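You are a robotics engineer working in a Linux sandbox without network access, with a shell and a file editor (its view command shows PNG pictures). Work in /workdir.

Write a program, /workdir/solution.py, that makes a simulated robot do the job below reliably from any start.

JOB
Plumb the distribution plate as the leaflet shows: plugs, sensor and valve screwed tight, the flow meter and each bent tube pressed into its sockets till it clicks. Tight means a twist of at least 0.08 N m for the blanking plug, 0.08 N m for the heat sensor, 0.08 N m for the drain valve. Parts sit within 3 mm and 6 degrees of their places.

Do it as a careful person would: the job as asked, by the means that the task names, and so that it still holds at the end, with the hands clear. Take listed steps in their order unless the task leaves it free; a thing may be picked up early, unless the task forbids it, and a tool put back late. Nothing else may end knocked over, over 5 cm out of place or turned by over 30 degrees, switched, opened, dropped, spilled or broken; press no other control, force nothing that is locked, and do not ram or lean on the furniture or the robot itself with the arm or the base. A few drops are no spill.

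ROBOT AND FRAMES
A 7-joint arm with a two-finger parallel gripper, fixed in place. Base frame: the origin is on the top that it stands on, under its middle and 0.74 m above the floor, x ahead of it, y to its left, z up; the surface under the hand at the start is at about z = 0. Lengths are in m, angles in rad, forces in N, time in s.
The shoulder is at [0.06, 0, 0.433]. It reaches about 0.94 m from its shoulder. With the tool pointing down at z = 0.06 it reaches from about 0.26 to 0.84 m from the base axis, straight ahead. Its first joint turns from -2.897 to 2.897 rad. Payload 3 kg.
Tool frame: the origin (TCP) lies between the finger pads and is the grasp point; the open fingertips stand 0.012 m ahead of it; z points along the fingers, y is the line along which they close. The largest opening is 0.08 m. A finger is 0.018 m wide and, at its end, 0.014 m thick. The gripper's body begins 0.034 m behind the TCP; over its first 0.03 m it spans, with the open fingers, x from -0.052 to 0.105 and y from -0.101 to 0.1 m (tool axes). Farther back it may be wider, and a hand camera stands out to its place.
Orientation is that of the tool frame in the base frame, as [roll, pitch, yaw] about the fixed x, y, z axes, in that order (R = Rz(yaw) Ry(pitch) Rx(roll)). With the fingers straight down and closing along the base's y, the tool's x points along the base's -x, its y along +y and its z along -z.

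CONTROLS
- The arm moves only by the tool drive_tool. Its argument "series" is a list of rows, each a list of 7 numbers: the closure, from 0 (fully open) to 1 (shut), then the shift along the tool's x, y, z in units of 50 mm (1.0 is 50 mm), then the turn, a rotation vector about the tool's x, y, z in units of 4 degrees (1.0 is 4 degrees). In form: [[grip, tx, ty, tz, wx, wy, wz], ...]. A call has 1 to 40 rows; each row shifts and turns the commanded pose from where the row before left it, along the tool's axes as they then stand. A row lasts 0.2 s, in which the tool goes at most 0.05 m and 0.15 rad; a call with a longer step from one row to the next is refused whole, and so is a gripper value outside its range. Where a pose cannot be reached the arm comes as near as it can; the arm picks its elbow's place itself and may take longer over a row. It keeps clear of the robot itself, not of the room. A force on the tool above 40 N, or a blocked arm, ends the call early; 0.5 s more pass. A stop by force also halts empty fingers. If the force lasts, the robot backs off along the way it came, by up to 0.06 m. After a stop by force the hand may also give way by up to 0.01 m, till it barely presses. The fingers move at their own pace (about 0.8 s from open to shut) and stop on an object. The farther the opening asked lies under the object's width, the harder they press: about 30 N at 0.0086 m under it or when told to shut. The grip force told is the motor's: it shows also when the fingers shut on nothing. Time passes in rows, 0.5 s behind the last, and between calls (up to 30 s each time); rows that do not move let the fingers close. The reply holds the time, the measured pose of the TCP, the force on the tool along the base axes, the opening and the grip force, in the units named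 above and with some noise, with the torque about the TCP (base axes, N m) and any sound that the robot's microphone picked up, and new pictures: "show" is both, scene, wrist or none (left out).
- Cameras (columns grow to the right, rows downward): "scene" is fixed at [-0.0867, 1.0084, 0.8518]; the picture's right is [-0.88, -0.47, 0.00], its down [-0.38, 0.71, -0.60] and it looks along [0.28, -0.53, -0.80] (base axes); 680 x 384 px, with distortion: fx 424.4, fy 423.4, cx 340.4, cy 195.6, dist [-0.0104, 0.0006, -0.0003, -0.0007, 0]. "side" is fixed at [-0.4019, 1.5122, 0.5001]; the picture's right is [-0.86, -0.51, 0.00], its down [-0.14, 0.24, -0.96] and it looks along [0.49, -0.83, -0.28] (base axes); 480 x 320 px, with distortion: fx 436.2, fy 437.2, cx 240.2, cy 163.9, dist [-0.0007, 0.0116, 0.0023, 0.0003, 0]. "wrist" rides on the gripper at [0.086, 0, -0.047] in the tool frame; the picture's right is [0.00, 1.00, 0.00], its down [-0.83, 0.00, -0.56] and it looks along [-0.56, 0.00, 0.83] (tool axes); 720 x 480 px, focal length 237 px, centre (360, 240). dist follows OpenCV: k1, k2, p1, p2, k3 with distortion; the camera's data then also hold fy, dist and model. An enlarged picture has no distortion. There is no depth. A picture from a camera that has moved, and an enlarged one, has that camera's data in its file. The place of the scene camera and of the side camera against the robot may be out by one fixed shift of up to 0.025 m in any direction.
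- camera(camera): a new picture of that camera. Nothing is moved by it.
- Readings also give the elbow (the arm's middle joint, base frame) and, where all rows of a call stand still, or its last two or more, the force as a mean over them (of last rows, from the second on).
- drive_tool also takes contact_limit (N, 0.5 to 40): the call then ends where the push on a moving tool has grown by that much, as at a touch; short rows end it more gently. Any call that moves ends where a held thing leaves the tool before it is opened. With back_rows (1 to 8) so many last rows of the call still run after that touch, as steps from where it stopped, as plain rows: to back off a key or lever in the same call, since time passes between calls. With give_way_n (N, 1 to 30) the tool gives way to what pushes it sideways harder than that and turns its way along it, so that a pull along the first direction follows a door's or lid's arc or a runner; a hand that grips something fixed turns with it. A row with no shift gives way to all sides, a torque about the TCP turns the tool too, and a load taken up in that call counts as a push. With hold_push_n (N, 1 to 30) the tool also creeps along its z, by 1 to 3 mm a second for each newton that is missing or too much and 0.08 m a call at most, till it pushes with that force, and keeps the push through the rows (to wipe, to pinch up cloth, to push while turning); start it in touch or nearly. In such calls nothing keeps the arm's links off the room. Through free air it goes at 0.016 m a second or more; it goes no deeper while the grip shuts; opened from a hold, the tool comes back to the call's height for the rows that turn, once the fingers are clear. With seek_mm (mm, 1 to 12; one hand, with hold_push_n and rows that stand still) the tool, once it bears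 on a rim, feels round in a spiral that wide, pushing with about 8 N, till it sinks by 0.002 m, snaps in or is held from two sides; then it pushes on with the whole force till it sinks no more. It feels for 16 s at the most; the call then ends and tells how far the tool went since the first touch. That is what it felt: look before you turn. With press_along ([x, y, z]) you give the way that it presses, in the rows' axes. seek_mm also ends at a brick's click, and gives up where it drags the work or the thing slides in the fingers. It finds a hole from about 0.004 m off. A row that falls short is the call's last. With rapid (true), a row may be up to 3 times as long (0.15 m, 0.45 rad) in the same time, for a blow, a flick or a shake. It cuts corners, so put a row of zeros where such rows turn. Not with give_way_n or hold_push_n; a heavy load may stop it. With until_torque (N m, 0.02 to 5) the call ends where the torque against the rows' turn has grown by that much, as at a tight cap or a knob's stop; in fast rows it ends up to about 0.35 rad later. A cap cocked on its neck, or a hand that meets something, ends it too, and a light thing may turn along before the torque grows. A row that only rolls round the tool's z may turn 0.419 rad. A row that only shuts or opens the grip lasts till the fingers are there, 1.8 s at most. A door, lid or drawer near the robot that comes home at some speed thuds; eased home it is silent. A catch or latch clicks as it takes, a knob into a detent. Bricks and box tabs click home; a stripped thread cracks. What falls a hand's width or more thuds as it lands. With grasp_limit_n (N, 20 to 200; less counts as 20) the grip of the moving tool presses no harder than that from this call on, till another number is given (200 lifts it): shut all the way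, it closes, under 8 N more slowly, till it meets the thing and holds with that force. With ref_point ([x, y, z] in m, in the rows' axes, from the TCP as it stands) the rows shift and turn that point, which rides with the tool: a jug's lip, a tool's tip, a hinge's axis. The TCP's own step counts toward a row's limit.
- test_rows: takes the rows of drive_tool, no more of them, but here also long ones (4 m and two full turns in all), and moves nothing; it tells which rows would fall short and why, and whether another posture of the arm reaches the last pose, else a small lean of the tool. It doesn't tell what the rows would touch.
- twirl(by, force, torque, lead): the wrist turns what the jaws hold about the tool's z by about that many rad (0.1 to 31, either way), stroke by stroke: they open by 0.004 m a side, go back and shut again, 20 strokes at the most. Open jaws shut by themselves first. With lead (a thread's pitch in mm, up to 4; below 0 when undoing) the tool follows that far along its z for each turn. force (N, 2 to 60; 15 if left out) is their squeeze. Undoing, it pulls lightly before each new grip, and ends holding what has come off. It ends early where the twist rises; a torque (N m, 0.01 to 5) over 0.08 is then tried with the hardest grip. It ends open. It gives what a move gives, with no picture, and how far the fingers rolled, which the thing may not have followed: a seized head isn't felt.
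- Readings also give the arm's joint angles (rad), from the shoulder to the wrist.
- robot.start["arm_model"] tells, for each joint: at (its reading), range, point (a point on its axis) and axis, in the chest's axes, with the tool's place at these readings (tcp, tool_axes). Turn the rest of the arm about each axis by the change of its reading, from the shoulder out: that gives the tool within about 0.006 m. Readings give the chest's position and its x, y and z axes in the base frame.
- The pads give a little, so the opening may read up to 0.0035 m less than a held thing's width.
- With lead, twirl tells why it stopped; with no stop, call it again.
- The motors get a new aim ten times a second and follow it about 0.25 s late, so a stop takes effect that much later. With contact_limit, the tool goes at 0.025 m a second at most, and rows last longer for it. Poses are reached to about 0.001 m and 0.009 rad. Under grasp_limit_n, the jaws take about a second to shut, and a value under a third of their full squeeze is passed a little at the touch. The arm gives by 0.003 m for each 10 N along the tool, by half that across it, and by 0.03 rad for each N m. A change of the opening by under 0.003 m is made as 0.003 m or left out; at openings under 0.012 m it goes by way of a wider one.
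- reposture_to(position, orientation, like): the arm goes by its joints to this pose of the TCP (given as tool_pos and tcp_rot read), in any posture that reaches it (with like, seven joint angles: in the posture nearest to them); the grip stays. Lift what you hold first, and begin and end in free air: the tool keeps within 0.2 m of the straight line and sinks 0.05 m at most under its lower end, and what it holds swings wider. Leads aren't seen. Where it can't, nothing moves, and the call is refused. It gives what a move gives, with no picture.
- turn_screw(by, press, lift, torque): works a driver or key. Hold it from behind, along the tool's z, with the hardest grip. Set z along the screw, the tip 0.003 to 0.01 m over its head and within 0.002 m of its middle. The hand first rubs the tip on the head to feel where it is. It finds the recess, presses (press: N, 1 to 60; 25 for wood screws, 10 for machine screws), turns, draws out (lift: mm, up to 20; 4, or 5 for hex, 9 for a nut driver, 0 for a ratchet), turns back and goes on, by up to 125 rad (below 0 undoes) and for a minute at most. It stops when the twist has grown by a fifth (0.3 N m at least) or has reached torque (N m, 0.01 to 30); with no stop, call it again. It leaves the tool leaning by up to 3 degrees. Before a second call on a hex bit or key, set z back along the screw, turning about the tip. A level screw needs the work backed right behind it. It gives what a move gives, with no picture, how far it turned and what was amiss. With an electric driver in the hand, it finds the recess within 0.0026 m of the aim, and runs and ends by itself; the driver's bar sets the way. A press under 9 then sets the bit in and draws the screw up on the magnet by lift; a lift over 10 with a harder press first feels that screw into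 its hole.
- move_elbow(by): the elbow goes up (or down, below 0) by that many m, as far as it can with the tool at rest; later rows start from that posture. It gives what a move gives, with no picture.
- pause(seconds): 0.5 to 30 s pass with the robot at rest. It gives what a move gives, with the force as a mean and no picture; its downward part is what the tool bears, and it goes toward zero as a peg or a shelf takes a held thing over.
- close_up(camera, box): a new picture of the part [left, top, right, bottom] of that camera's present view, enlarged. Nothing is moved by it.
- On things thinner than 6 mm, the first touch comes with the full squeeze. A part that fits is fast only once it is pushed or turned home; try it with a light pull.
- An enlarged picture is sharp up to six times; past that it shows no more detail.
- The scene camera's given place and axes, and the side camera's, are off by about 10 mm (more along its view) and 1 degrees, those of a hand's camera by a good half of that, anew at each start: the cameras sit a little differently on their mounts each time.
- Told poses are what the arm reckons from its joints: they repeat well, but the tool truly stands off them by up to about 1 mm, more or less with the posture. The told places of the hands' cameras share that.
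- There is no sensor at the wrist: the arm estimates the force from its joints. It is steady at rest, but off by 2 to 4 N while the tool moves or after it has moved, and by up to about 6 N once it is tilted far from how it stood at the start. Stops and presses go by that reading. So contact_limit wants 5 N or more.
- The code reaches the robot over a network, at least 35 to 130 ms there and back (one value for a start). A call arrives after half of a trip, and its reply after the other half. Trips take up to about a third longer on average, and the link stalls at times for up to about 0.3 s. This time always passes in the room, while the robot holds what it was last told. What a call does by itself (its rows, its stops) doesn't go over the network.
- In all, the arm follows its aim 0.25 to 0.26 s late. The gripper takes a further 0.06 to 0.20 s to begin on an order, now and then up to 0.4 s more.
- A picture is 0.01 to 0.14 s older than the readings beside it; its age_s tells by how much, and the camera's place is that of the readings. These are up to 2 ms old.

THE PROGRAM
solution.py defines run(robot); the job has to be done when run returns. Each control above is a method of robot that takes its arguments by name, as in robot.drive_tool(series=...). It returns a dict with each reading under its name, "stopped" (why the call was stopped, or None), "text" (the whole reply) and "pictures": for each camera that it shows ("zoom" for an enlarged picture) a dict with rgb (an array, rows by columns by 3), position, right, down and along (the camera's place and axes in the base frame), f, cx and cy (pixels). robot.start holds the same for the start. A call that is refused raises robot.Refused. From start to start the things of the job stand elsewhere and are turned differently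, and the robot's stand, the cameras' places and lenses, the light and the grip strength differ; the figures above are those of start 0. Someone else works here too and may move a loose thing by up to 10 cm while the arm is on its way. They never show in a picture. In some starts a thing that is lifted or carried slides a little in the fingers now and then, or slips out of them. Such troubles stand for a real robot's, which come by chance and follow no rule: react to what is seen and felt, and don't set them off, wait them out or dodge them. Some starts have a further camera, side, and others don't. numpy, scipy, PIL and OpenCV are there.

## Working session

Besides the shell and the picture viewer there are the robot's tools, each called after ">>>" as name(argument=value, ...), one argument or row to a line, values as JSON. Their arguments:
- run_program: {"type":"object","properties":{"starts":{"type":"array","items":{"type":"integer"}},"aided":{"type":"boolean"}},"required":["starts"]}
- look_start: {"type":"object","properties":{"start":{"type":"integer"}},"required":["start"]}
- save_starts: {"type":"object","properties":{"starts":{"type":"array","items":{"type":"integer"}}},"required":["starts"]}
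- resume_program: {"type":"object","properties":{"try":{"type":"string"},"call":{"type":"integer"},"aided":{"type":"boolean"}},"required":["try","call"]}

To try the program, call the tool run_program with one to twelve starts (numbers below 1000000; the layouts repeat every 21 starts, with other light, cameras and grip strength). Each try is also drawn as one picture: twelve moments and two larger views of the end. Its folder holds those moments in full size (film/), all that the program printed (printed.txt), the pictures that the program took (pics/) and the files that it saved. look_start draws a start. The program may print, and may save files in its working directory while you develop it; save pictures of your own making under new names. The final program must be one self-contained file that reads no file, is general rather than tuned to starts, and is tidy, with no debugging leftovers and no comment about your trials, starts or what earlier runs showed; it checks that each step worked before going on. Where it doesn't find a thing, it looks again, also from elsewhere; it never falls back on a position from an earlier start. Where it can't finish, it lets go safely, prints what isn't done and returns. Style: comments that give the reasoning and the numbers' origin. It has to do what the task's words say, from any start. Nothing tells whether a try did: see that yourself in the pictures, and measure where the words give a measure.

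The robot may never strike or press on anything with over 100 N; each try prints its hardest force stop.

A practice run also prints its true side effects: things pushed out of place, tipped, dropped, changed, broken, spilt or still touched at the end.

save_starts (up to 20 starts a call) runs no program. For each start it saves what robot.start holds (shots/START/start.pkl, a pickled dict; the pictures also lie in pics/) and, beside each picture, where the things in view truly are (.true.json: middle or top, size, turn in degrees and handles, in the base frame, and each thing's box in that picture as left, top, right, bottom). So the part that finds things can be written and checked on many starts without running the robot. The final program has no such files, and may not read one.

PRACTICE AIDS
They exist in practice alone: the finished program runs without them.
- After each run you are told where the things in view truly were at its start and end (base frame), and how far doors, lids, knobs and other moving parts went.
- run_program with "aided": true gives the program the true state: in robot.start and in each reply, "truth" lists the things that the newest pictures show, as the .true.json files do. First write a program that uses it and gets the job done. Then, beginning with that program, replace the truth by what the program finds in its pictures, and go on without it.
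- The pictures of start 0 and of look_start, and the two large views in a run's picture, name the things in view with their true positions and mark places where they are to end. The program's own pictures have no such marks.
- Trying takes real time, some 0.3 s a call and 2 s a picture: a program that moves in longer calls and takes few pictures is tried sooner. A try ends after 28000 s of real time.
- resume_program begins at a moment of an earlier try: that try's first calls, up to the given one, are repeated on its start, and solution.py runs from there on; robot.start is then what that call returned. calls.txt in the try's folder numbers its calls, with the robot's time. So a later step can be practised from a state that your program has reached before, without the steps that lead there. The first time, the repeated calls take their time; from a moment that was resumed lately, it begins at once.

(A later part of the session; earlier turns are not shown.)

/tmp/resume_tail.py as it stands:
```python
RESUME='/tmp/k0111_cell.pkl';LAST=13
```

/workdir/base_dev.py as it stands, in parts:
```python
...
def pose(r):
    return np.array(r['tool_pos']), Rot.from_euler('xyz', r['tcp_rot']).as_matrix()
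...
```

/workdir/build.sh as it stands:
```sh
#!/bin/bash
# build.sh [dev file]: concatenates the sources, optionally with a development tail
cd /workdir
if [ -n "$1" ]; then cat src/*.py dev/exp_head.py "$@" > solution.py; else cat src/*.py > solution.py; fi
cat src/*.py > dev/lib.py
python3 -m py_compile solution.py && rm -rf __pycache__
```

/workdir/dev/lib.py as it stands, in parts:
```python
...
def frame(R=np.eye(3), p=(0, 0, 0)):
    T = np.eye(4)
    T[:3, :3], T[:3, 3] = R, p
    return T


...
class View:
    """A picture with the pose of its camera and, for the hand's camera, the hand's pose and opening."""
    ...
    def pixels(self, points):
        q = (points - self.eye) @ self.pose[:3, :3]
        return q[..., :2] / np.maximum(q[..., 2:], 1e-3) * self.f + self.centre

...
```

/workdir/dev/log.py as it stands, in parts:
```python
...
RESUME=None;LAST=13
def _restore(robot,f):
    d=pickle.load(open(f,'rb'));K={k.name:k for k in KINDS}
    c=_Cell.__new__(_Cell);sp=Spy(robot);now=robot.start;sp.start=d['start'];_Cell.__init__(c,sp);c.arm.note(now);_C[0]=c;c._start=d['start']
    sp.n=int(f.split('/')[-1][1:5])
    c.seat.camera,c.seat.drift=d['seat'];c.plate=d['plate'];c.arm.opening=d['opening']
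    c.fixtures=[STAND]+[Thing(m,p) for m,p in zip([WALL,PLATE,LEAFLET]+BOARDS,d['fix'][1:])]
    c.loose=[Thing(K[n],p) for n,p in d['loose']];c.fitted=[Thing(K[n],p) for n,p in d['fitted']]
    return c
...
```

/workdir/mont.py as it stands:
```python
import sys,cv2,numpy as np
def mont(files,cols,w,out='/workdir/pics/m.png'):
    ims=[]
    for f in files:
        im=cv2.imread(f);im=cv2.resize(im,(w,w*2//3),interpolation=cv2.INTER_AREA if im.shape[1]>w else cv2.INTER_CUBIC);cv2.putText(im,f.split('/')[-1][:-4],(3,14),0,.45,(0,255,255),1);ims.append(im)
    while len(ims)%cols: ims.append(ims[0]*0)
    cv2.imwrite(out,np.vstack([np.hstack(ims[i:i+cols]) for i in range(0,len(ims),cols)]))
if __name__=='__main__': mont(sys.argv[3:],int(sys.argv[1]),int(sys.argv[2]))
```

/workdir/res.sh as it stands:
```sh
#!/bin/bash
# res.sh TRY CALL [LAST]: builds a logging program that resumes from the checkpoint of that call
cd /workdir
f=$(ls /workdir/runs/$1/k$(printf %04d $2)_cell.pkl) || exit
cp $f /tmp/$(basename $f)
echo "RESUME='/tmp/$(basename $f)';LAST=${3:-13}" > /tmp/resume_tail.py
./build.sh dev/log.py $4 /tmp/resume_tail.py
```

View /workdir/pics/m.png

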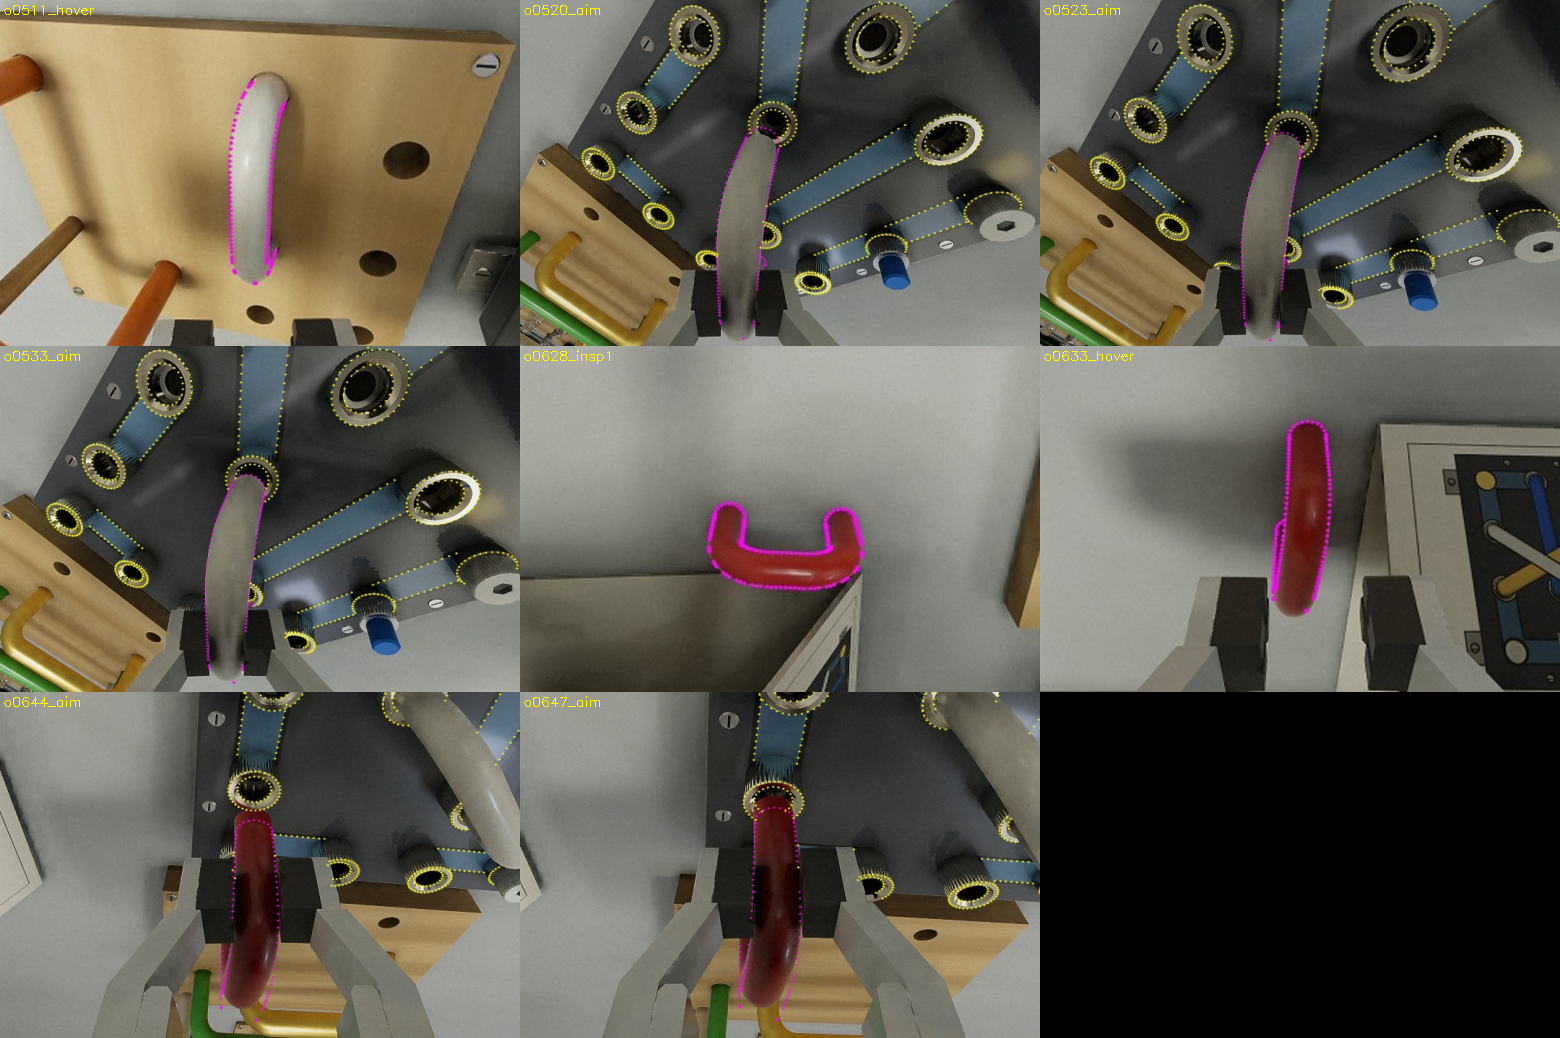

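```bash
cd /workdir; cat > dev/e8.py <<'E'
def run(robot):
    c=_restore(robot,RESUME)
    p=robot.camera(camera='scene')['pictures']['scene'];v=View(p,frame(np.c_[p['right'],p['down'],p['along']],p['position']))
    out=[]
    for pt,h in (c.plate[:3,3],110),(c.arm.pose[:3,3]-Z*.04,57):
        u=v.pixels(pt);b=np.r_[u-[h,h*384/680],u+[h,h*384/680]]
        z=robot.close_up(camera='scene',box=b.round().astype(int).tolist())['pictures']['zoom'];print({k:x for k,x in z.items() if k!='rgb'},z['rgb'].shape);out.append(z)
    print({k:x for k,x in p.items() if k!='rgb'})
    pickle.dump((p,out),open('data.pkl','wb'))
E
ls runs/026_start41/k0*cell* | xargs -n1 basename | tr '\n' ' '; ./res.sh 026_start41 499 13 dev/e8.py; grep -c . runs/026_start41/calls.txt; sed -n '518,524p' runs/026_start41/calls.txt
```

```text
k0111_cell.pkl k0183_cell.pkl k0252_cell.pkl k0327_cell.pkl k0399_cell.pkl k0451_cell.pkl k0499_cell.pkl k0569_cell.pkl k0620_cell.pkl k0670_cell.pkl k0727_cell.pkl k0781_cell.pkl k0834_cell.pkl k0894_cell.pkl 943
518 1374.6 s test_rows
519 1379.6 s drive_tool
520 1379.6 s close_up
521 1381.5 s drive_tool
522 1382.7 s drive_tool
523 1382.8 s close_up
524 1384.4 s drive_tool
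```

>>> resume_program(
  try="026_start41",
  call=523,
  aided=true,
)

```text
start 41: the program ran to its end; ended at 1284 s after 3 calls; force stops 4, the hardest at 48 N; side effects: white tube is still touched; picture: runs/027_start41/film.png
truly, at the start (base frame, m): blanking plug middle [0.338, 0.239, 0.008], turned 9.0 degrees; blanking plug middle [0.25, 0.19, 0.008], turned 178.0 degrees; blanking plug middle [0.371, 0.031, 0.008], turned 66.0 degrees; heat sensor middle [0.278, -0.249, 0.014], turned -103.0 degrees; drain valve middle [0.478, -0.234, 0.019], turned 113.0 degrees; flow meter middle [0.633, 0.026, 0.021], turned 88.0 degrees; red bent tube middle [0.517, -0.208, 0.025], turned -50.0 degrees; white bent tube middle [0.354, -0.071, 0.03], turned -90.0 degrees; blue bent tube middle [0.665, 0.269, 0.029], turned -135.0 degrees; gold bent tube middle [0.694, 0.308, 0.041], turned -72.0 degrees; green bent tube middle [0.734, 0.336, 0.04], turned -63.0 degrees; orange bent tube middle [0.311, -0.136, 0.051], turned -135.0 degrees; silver bent tube middle [0.767, 0.369, 0.052], turned -11.0 degrees
truly, at the end (base frame, m): blanking plug middle [0.477, -0.011, 0.037], turned -114.0 degrees; blanking plug middle [0.442, 0.166, 0.037], turned 59.0 degrees; blanking plug middle [0.548, 0.272, 0.037], turned 178.0 degrees; heat sensor middle [0.469, 0.103, 0.04], turned -150.0 degrees; flow meter middle [0.633, 0.026, 0.021], turned 88.0 degrees; red bent tube middle [0.517, -0.208, 0.025], turned -50.0 degrees; white bent tube middle [0.549, 0.166, 0.075], turned 45.0 degrees; blue bent tube middle [0.442, 0.095, 0.053], turned 45.0 degrees; gold bent tube middle [0.694, 0.308, 0.041], turned -72.0 degrees; green bent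 tube middle [0.734, 0.336, 0.04], turned -63.0 degrees; orange bent tube middle [0.311, -0.136, 0.051], turned -135.0 degrees; silver bent tube middle [0.767, 0.369, 0.052], turned -11.0 degrees; leaflet middle [0.727, -0.084, 0.133], turned -135.0 degrees; thumb nut middle [0.871, 0.475, 0.012], turned 45.0 degrees; mounting spring middle [0.843, 0.503, 0.013], turned -135.0 degrees
{'position': array([0.98, 0.93, 1.09]), 'right': array([-0.8 ,  0.61,  0.  ]), 'down': array([ 0.45,  0.58, -0.68]), 'along': array([-0.41, -0.54, -0.73]), 'f': 1523.6, 'cx': 458.6, 'cy': 126.0, 'age_s': 0.046} (385, 680, 3)
{'position': array([0.98, 0.93, 1.09]), 'right': array([-0.8 ,  0.61,  0.  ]), 'down': array([ 0.45,  0.58, -0.68]), 'along': array([-0.41, -0.54, -0.73]), 'f': 2942.1, 'cx': 580.7, 'cy': 46.6, 'age_s': 0.069} (385, 680, 3)
{'position': array([0.98, 0.93, 1.09]), 'right': array([-0.8 ,  0.61,  0.  ]), 'down': array([ 0.45,  0.58, -0.68]), 'along': array([-0.41, -0.54, -0.73]), 'f': 493.3, 'cx': 340.4, 'cy': 195.6, 'fy': 492.2, 'dist': array([-0.01,  0.  , -0.  , -0.  ,  0.  ]), 'model': 'radial', 'age_s': 0.079}
```

```bash
cd /workdir; R=runs/027_start41; ls $R/pics | tail -6; python3 mont.py 2 680 $(ls $R/pics/*png | tail -3) runs/026_start41/o0628_insp0.jpg
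```

```text
581_scene.json
581_scene.png
582_zoom.json
582_zoom.png
583_zoom.json
583_zoom.png
```

View /workdir/pics/m.png

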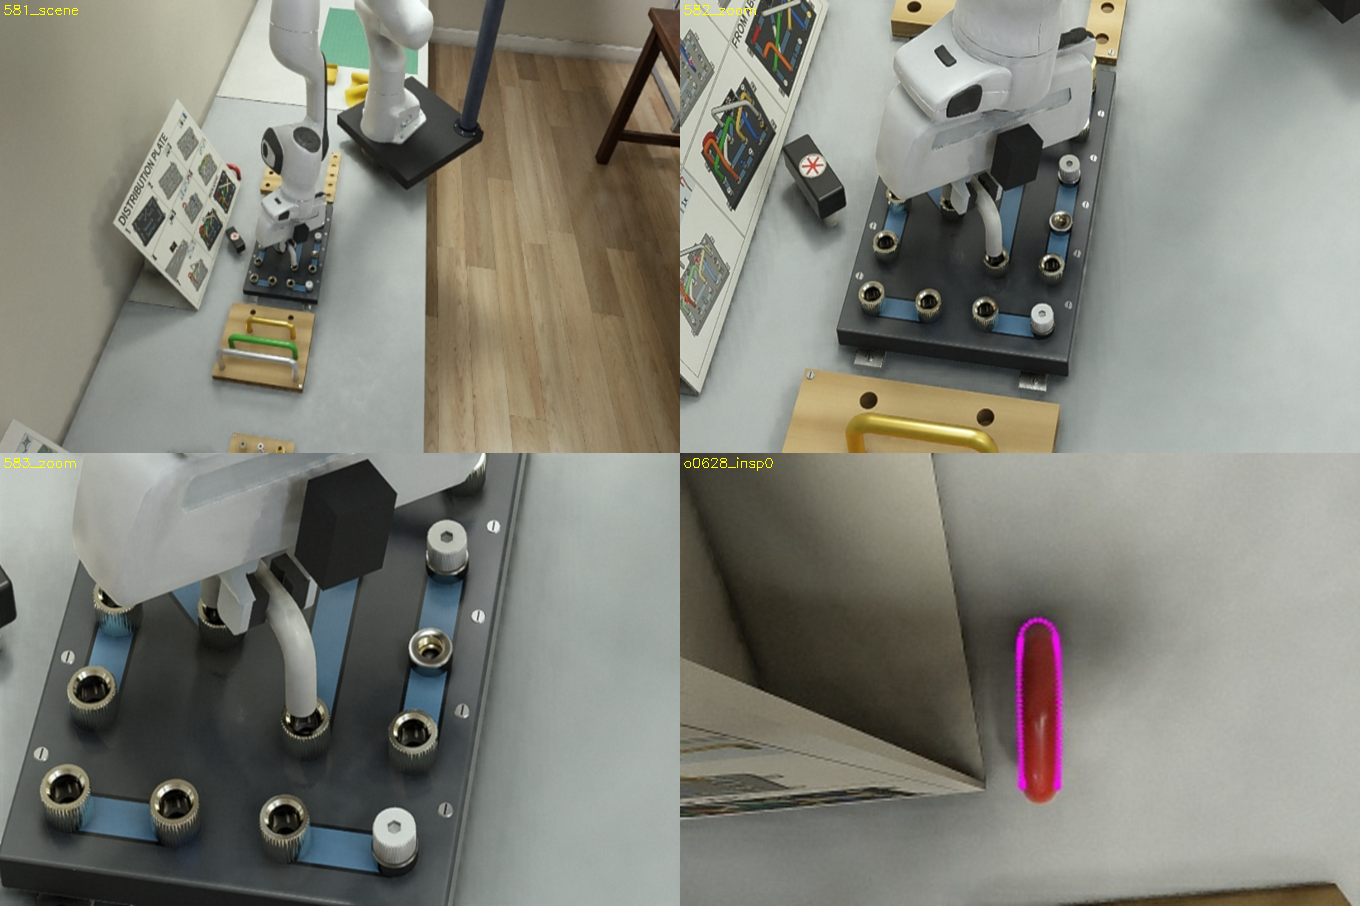

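```bash
cd /workdir; ls; wc -l src/*.py dev/*.py; cat build.sh res.sh; cat src/10_base.py src/15_plan.py src/20_arm.py
```

```text
base_dev.py
build.sh
dev
mont.py
pics
res.sh
runs
shots
solution.py
src
start0
tab.py
   104 src/10_base.py
    20 src/15_plan.py
   142 src/20_arm.py
   259 src/30_view.py
   157 src/35_shape.py
    68 src/38_track.py
   143 src/40_parts.py
    82 src/45_world.py
   233 src/50_find.py
   122 src/55_motion.py
   119 src/60_sight.py
    95 src/65_stock.py
   297 src/70_grasp.py
   288 src/80_work.py
     4 dev/c1.py
    20 dev/c2.py
    37 dev/common.py
    27 dev/d1.py
    17 dev/e1.py
    48 dev/e2.py
    21 dev/e3.py
    30 dev/e4.py
    36 dev/e5.py
    20 dev/e6.py
    19 dev/e7.py
     9 dev/e8.py
     4 dev/exp_head.py
     6 dev/f0.py
    15 dev/f1.py
    11 dev/f2.py
    18 dev/f3.py
    22 dev/f4.py
    10 dev/f5.py
    70 dev/g1.py
    44 dev/g2.py
    34 dev/g3.py
    33 dev/g4.py
     6 dev/g5.py
    18 dev/g6.py
     9 dev/g7.py
    18 dev/g8.py
     9 dev/k1.py
    18 dev/k2.py
    21 dev/l1.py
  2129 dev/lib.py
   100 dev/log.py
    11 dev/m1.py
    73 dev/p1.py
    29 dev/q1.py
    15 dev/q10.py
    18 dev/q2.py
    23 dev/q3.py
    10 dev/q4.py
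    10 dev/q5.py
    13 dev/q6.py
    16 dev/q7.py
    10 dev/q8.py
    23 dev/q9.py
     5 dev/r1.py
    75 dev/s1.py
     4 dev/sub.py
    34 dev/t1.py
    34 dev/t2.py
    26 dev/t3.py
     9 dev/t4.py
     3 dev/t5.py
    14 dev/t6.py
    55 dev/util.py
     8 dev/v1.py
     4 dev/v2.py
     7 dev/v3.py
    11 dev/v4.py
    12 dev/w1.py
    12 dev/w2.py
     9 dev/w3.py
  5585 total
#!/bin/bash
# build.sh [dev file]: concatenates the sources, optionally with a development tail
cd /workdir
if [ -n "$1" ]; then cat src/*.py dev/exp_head.py "$@" > solution.py; else cat src/*.py > solution.py; fi
cat src/*.py > dev/lib.py
python3 -m py_compile solution.py && rm -rf __pycache__
#!/bin/bash
# res.sh TRY CALL [LAST]: builds a logging program that resumes from the checkpoint of that call
cd /workdir
f=$(ls /workdir/runs/$1/k$(printf %04d $2)_cell.pkl) || exit
cp $f /tmp/$(basename $f)
echo "RESUME='/tmp/$(basename $f)';LAST=${3:-13}" > /tmp/resume_tail.py
./build.sh dev/log.py $4 /tmp/resume_tail.py
from collections import namedtuple
from functools import cached_property

import cv2
import numpy as np
from scipy.linalg import block_diag
from scipy.ndimage import maximum_filter
from scipy.optimize import least_squares
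from scipy.spatial import ConvexHull
from scipy.spatial.transform import Rotation

# ------------------------------------------------------------------------------------------------
# Frames. A pose is a 4 x 4 matrix; lengths are in m, angles in rad.
# ------------------------------------------------------------------------------------------------

X, Y, Z = np.eye(3)
DEG = np.pi / 180


def frame(R=np.eye(3), p=(0, 0, 0)):
    T = np.eye(4)
    T[:3, :3], T[:3, 3] = R, p
    return T


def inv(T):
    return frame(T[:3, :3].T, -T[:3, :3].T @ T[:3, 3])


def put(T, points):
    return np.asarray(points) @ T[:3, :3].T + T[:3, 3]


def carry(poses, points):
    """The points under each of many poses."""
    return np.asarray(points) @ poses[:, :3, :3].transpose(0, 2, 1) + poses[:, None, :3, 3]


def rot(vector):
    return cv2.Rodrigues(np.asarray(vector, float))[0]


def rotvec(R):
    return Rotation.from_matrix(R).as_rotvec()


def nudge(step):
    """The pose made of a shift and a rotation vector."""
    return frame(rot(step[3:6]), step[:3])


def shifted(T, by):
    return frame(T[:3, :3], T[:3, 3] + by)


def unit(v):
    return v / np.maximum(np.linalg.norm(v, axis=-1, keepdims=True), 1e-12)


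def length(v):
    return np.sqrt(np.einsum('...i,...i', v, v))


def wrap(angle):
    return (angle + np.pi) % (2 * np.pi) - np.pi


def swing(a, b):
    """The smallest rotation that takes direction a to direction b."""
    axis = np.cross(a, b)
    return rot(unit(axis) * np.arctan2(length(axis), a @ b))


def lean(T, axis=2):
    """How far one of the pose's axes is from pointing straight up."""
    return np.arccos(np.clip(T[2, axis], -1, 1))


def apart(A, B):
    """Distance and angle between two poses."""
    return length(A[:3, 3] - B[:3, 3]), length(rotvec(A[:3, :3].T @ B[:3, :3]))


def hand_down(heading):
    """Fingers straight down, with the hand's camera looking toward the heading."""
    return rot(Z * heading) @ np.diag([-1.0, 1.0, -1.0])


def batches(rows, size):
    return [rows[i:i + size] for i in range(0, len(rows), size)]


def spread_out(points, order, gap, most):
    """The first of the points in the given order that are at least gap apart."""
    chosen = []
    while len(order) and len(chosen) < most:
        chosen.append(order[0])
        order = order[length(points[order] - points[order[0]]) > gap]
    return np.array(chosen, int)


class Trouble(Exception):
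    """A step did not go as planned; the caller looks again and tries anew."""


# ------------------------------------------------------------------------------------------------
# The plate. Its frame lies on the table under its middle: x runs along the columns and y along the
# rows of the leaflet's view from above. Sizes were triangulated from pictures of the hand's camera.
# ------------------------------------------------------------------------------------------------

PITCH = 0.05
PLATE_TOP, PORT_TOP, SOCKET_TOP = 0.026, 0.033, 0.041
SOCKET_RADIUS, PORT_RADIUS = 0.011, 0.0103
CHANNEL_HALF_WIDTH = 0.0085
PORTS = [(0, 0), (2, 0), (3, 0), (5, 0), (5, 3)]
NODES = [(c, r) for c in range(6) for r in range(4) if (c, r) not in [(1, 2), (2, 1), (4, 1)]]
CHANNELS = [((0, 3), (0, 2)), ((1, 3), (2, 3)), ((3, 3), (2, 2)), ((4, 3), (5, 3)), ((5, 3), (5, 2)),
            ((3, 2), (4, 2)), ((0, 1), (0, 0)), ((1, 1), (3, 1)), ((1, 0), (3, 0)), ((4, 0), (5, 0)),
            ((5, 0), (5, 1))]


def node(column_row, z=0.0):
    return np.array([(column_row[0] - 2.5) * PITCH, (column_row[1] - 1.5) * PITCH, z])


# ------------------------------------------------------------------------------------------------
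# The arm
# ------------------------------------------------------------------------------------------------

SHOULDER = np.array([0.06, 0.0])
OPEN = 0.08                         # the gripper's largest opening
SPIN_LOW, SPIN_HIGH = -2.07, 3.64   # heading of the hand against the arm's own, from the last joint's range


def polar(T):
    """A hand pose as radius, bearing and height about the shoulder, tilt vector and spin."""
    x, y = T[:2, 3] - SHOULDER
    bearing = np.arctan2(y, x)
    R = rot(-Z * bearing) @ T[:3, :3]
    tilt = swing(-Z, R[:, 2])
    back = -(tilt.T @ R)[:, 0]
    middle = (SPIN_LOW + SPIN_HIGH) / 2
    spin = middle + wrap(np.arctan2(back[1], back[0]) - middle)
    return np.array([np.hypot(x, y), bearing, T[2, 3], *rotvec(tilt)[:2], spin])


def from_polar(c):
    R = rot(Z * c[1]) @ rot([c[3], c[4], 0]) @ hand_down(c[5])
    return frame(R, [*(SHOULDER + c[0] * np.array([np.cos(c[1]), np.sin(c[1])])), c[2]])


def arc(A, B):
    """Poses from A to B round the shoulder, so that neither the body nor the wrist's stop is crossed."""
    a, b = polar(A), polar(B)
    n = int(max(abs(b[1] - a[1]) / 0.35, abs(b[5] - a[5]) / 0.8, length(b[3:5] - a[3:5]) / 0.5)) + 1
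    return [from_polar(a + (b - a) * k / n) for k in range(1, n)] + [B]


class Kinematics:
    """The arm's joints after robot.start['arm_model'], for many poses at once."""

    def __init__(self, start):
        model, chest = start['arm_model'], np.array(start['chest position'])
        self.at, self.axes = np.array(model['at']), unit(np.array(model['axis']))
        self.points = np.array(model['point']) + chest
        self.low, self.high = np.array(model['range']).T
        self.tool = frame(np.array(model['tool_axes']).T, np.array(model['tcp']) + chest)

    def forward(self, q):
        """Tool poses, Jacobians, and the middles of wrist and forearm."""
        R, p = np.tile(np.eye(3), (len(q), 1, 1)), np.zeros((len(q), 3))
        axes, points = [], []
        for i in range(7):
            axes.append(R @ self.axes[i])
            points.append(R @ self.points[i] + p)
            R = R @ Rotation.from_rotvec(np.outer(q[:, i] - self.at[i], self.axes[i])).as_matrix()
            p = points[-1] - R @ self.points[i]
        T = np.tile(np.eye(4), (len(q), 1, 1))
        T[:, :3, :3], T[:, :3, 3] = R @ self.tool[:3, :3], R @ self.tool[:3, 3] + p
        J = np.stack([np.c_[np.cross(a, T[:, :3, 3] - b), a] for a, b in zip(axes, points)], 2)
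        return T, J, np.stack([points[4], 0.7 * points[4] + 0.3 * points[3]], 1)

    def solve(self, poses, like=None):
        """Postures for the poses (elbow up, or like the given one), and their room to the joints' stops.

        The room is below 0 where no posture was found.
        """
        poses = np.asarray(poses)
        q = np.zeros((len(poses), 7)) + ([0, 0.3, 0, 2.3, 0, 0.7, 0] if like is None else like)
        if like is None:
            c = np.array([polar(T) for T in poses])
            q[:, 0], q[:, 6] = c[:, 1], -c[:, 5]
        # Joints 3 and 5 are dear, so that the elbow leaves the arm's plane only where it has to.
        ease = np.array([1, 1, 0.15, 1, 0.5, 1, 1])
        for _ in range(25):
            T, J, _ = self.forward(q)
            turn = Rotation.from_matrix(poses[:, :3, :3] @ T[:, :3, :3].transpose(0, 2, 1)).as_rotvec()
            error = np.c_[poses[:, :3, 3] - T[:, :3, 3], turn]
            WJt = (J * ease).transpose(0, 2, 1)
            step = (WJt @ np.linalg.solve(J @ WJt + 1e-4 * np.eye(6), error[..., None]))[..., 0]
            q = np.clip(q + step * np.minimum(1, 0.4 / (abs(step).max(1, keepdims=True) + 1e-9)), self.low, self.high)
        room = np.minimum(q - self.low, self.high - q).min(1)
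        return q, np.where(length(error) < 0.002, room, -1)

    def reach_folded(self, poses):
        """Which poses close to the body are reached with the elbow swung out, as the robot does by itself."""
        c = np.array([polar(T) for T in poses])
        side = np.sign(c[:, 5] - (SPIN_LOW + SPIN_HIGH) / 2)       # the one that unwinds the last joint
        like = [0, -0.55, 0, 2.9, 0, 0.5, 0] + np.outer(side, [1.4, 0, -2.0, 0, -1.7, 0, 1.1])
        like[:, [0, 6]] += c[:, [1, 5]] * [1, -1]
        return (self.solve(poses, like)[1] >= 0) & (c[:, 0] > 0.205)


class Arm:
    """Turns poses into the robot's rows. Each move starts from the measured pose, so errors do not add up."""

    def __init__(self, robot):
        self.robot = robot
        self.joints = Kinematics(robot.start)
        self.opening, self.sounds = OPEN, []
        self.note(robot.start)

    def note(self, reply):
        self.reply = reply
        self.pose = frame(Rotation.from_euler('xyz', reply['tcp_rot']).as_matrix(), reply['tool_pos'])
        self.force, self.width = np.array(reply['ft_force']), reply['grip_width']
        self.posture = np.array(reply['joint angles'])
        self.sounds += [line for line in reply['text'].splitlines() if line.startswith('heard')]
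        return reply

    def rows(self, poses, step=0.045, turn=0.14):
        rows, A = [], self.pose
        for B in poses:
            shift, spin = B[:3, 3] - A[:3, 3], rotvec(A[:3, :3].T @ B[:3, :3])
            n = int(np.ceil(max(length(shift) / step, length(spin) / turn)))
            for k in range(n):
                R = A[:3, :3] @ rot(spin * k / n)
                rows.append([1 - self.opening / OPEN, *(R.T @ shift / n / 0.05), *(spin / n / (4 * DEG))])
            A = B
        return np.array(rows).tolist()

    def follow(self, poses, step=0.045, rest=1, **options):
        """Goes straight from pose to pose. Tells whether the whole way was gone."""
        rows = self.rows(poses, step) + [[1 - self.opening / OPEN] + [0.0] * 6] * rest
        return not any(self.note(self.robot.drive_tool(series=some, **options))['stopped'] for some in batches(rows, 40))

    def reaches(self, poses):
        try:
            rows = self.rows(poses, 0.12, 0.5)
            return not rows or 'fall short' not in self.robot.test_rows(series=rows)['text']
        except self.robot.Refused:
            return False

    def reposture(self, T, posture):
        """Goes to T by the joints. Tells whether it got there."""
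        angles = Rotation.from_matrix(T[:3, :3]).as_euler('xyz')
        try:
            self.note(self.robot.reposture_to(position=T[:3, 3].tolist(), orientation=angles.tolist(),
                                              like=posture.tolist()))
        except self.robot.Refused:
            return False
        return not self.reply['stopped']

    def grip(self, opening):
        self.opening = float(np.clip(opening, 0, OPEN))
        self.follow([])
```

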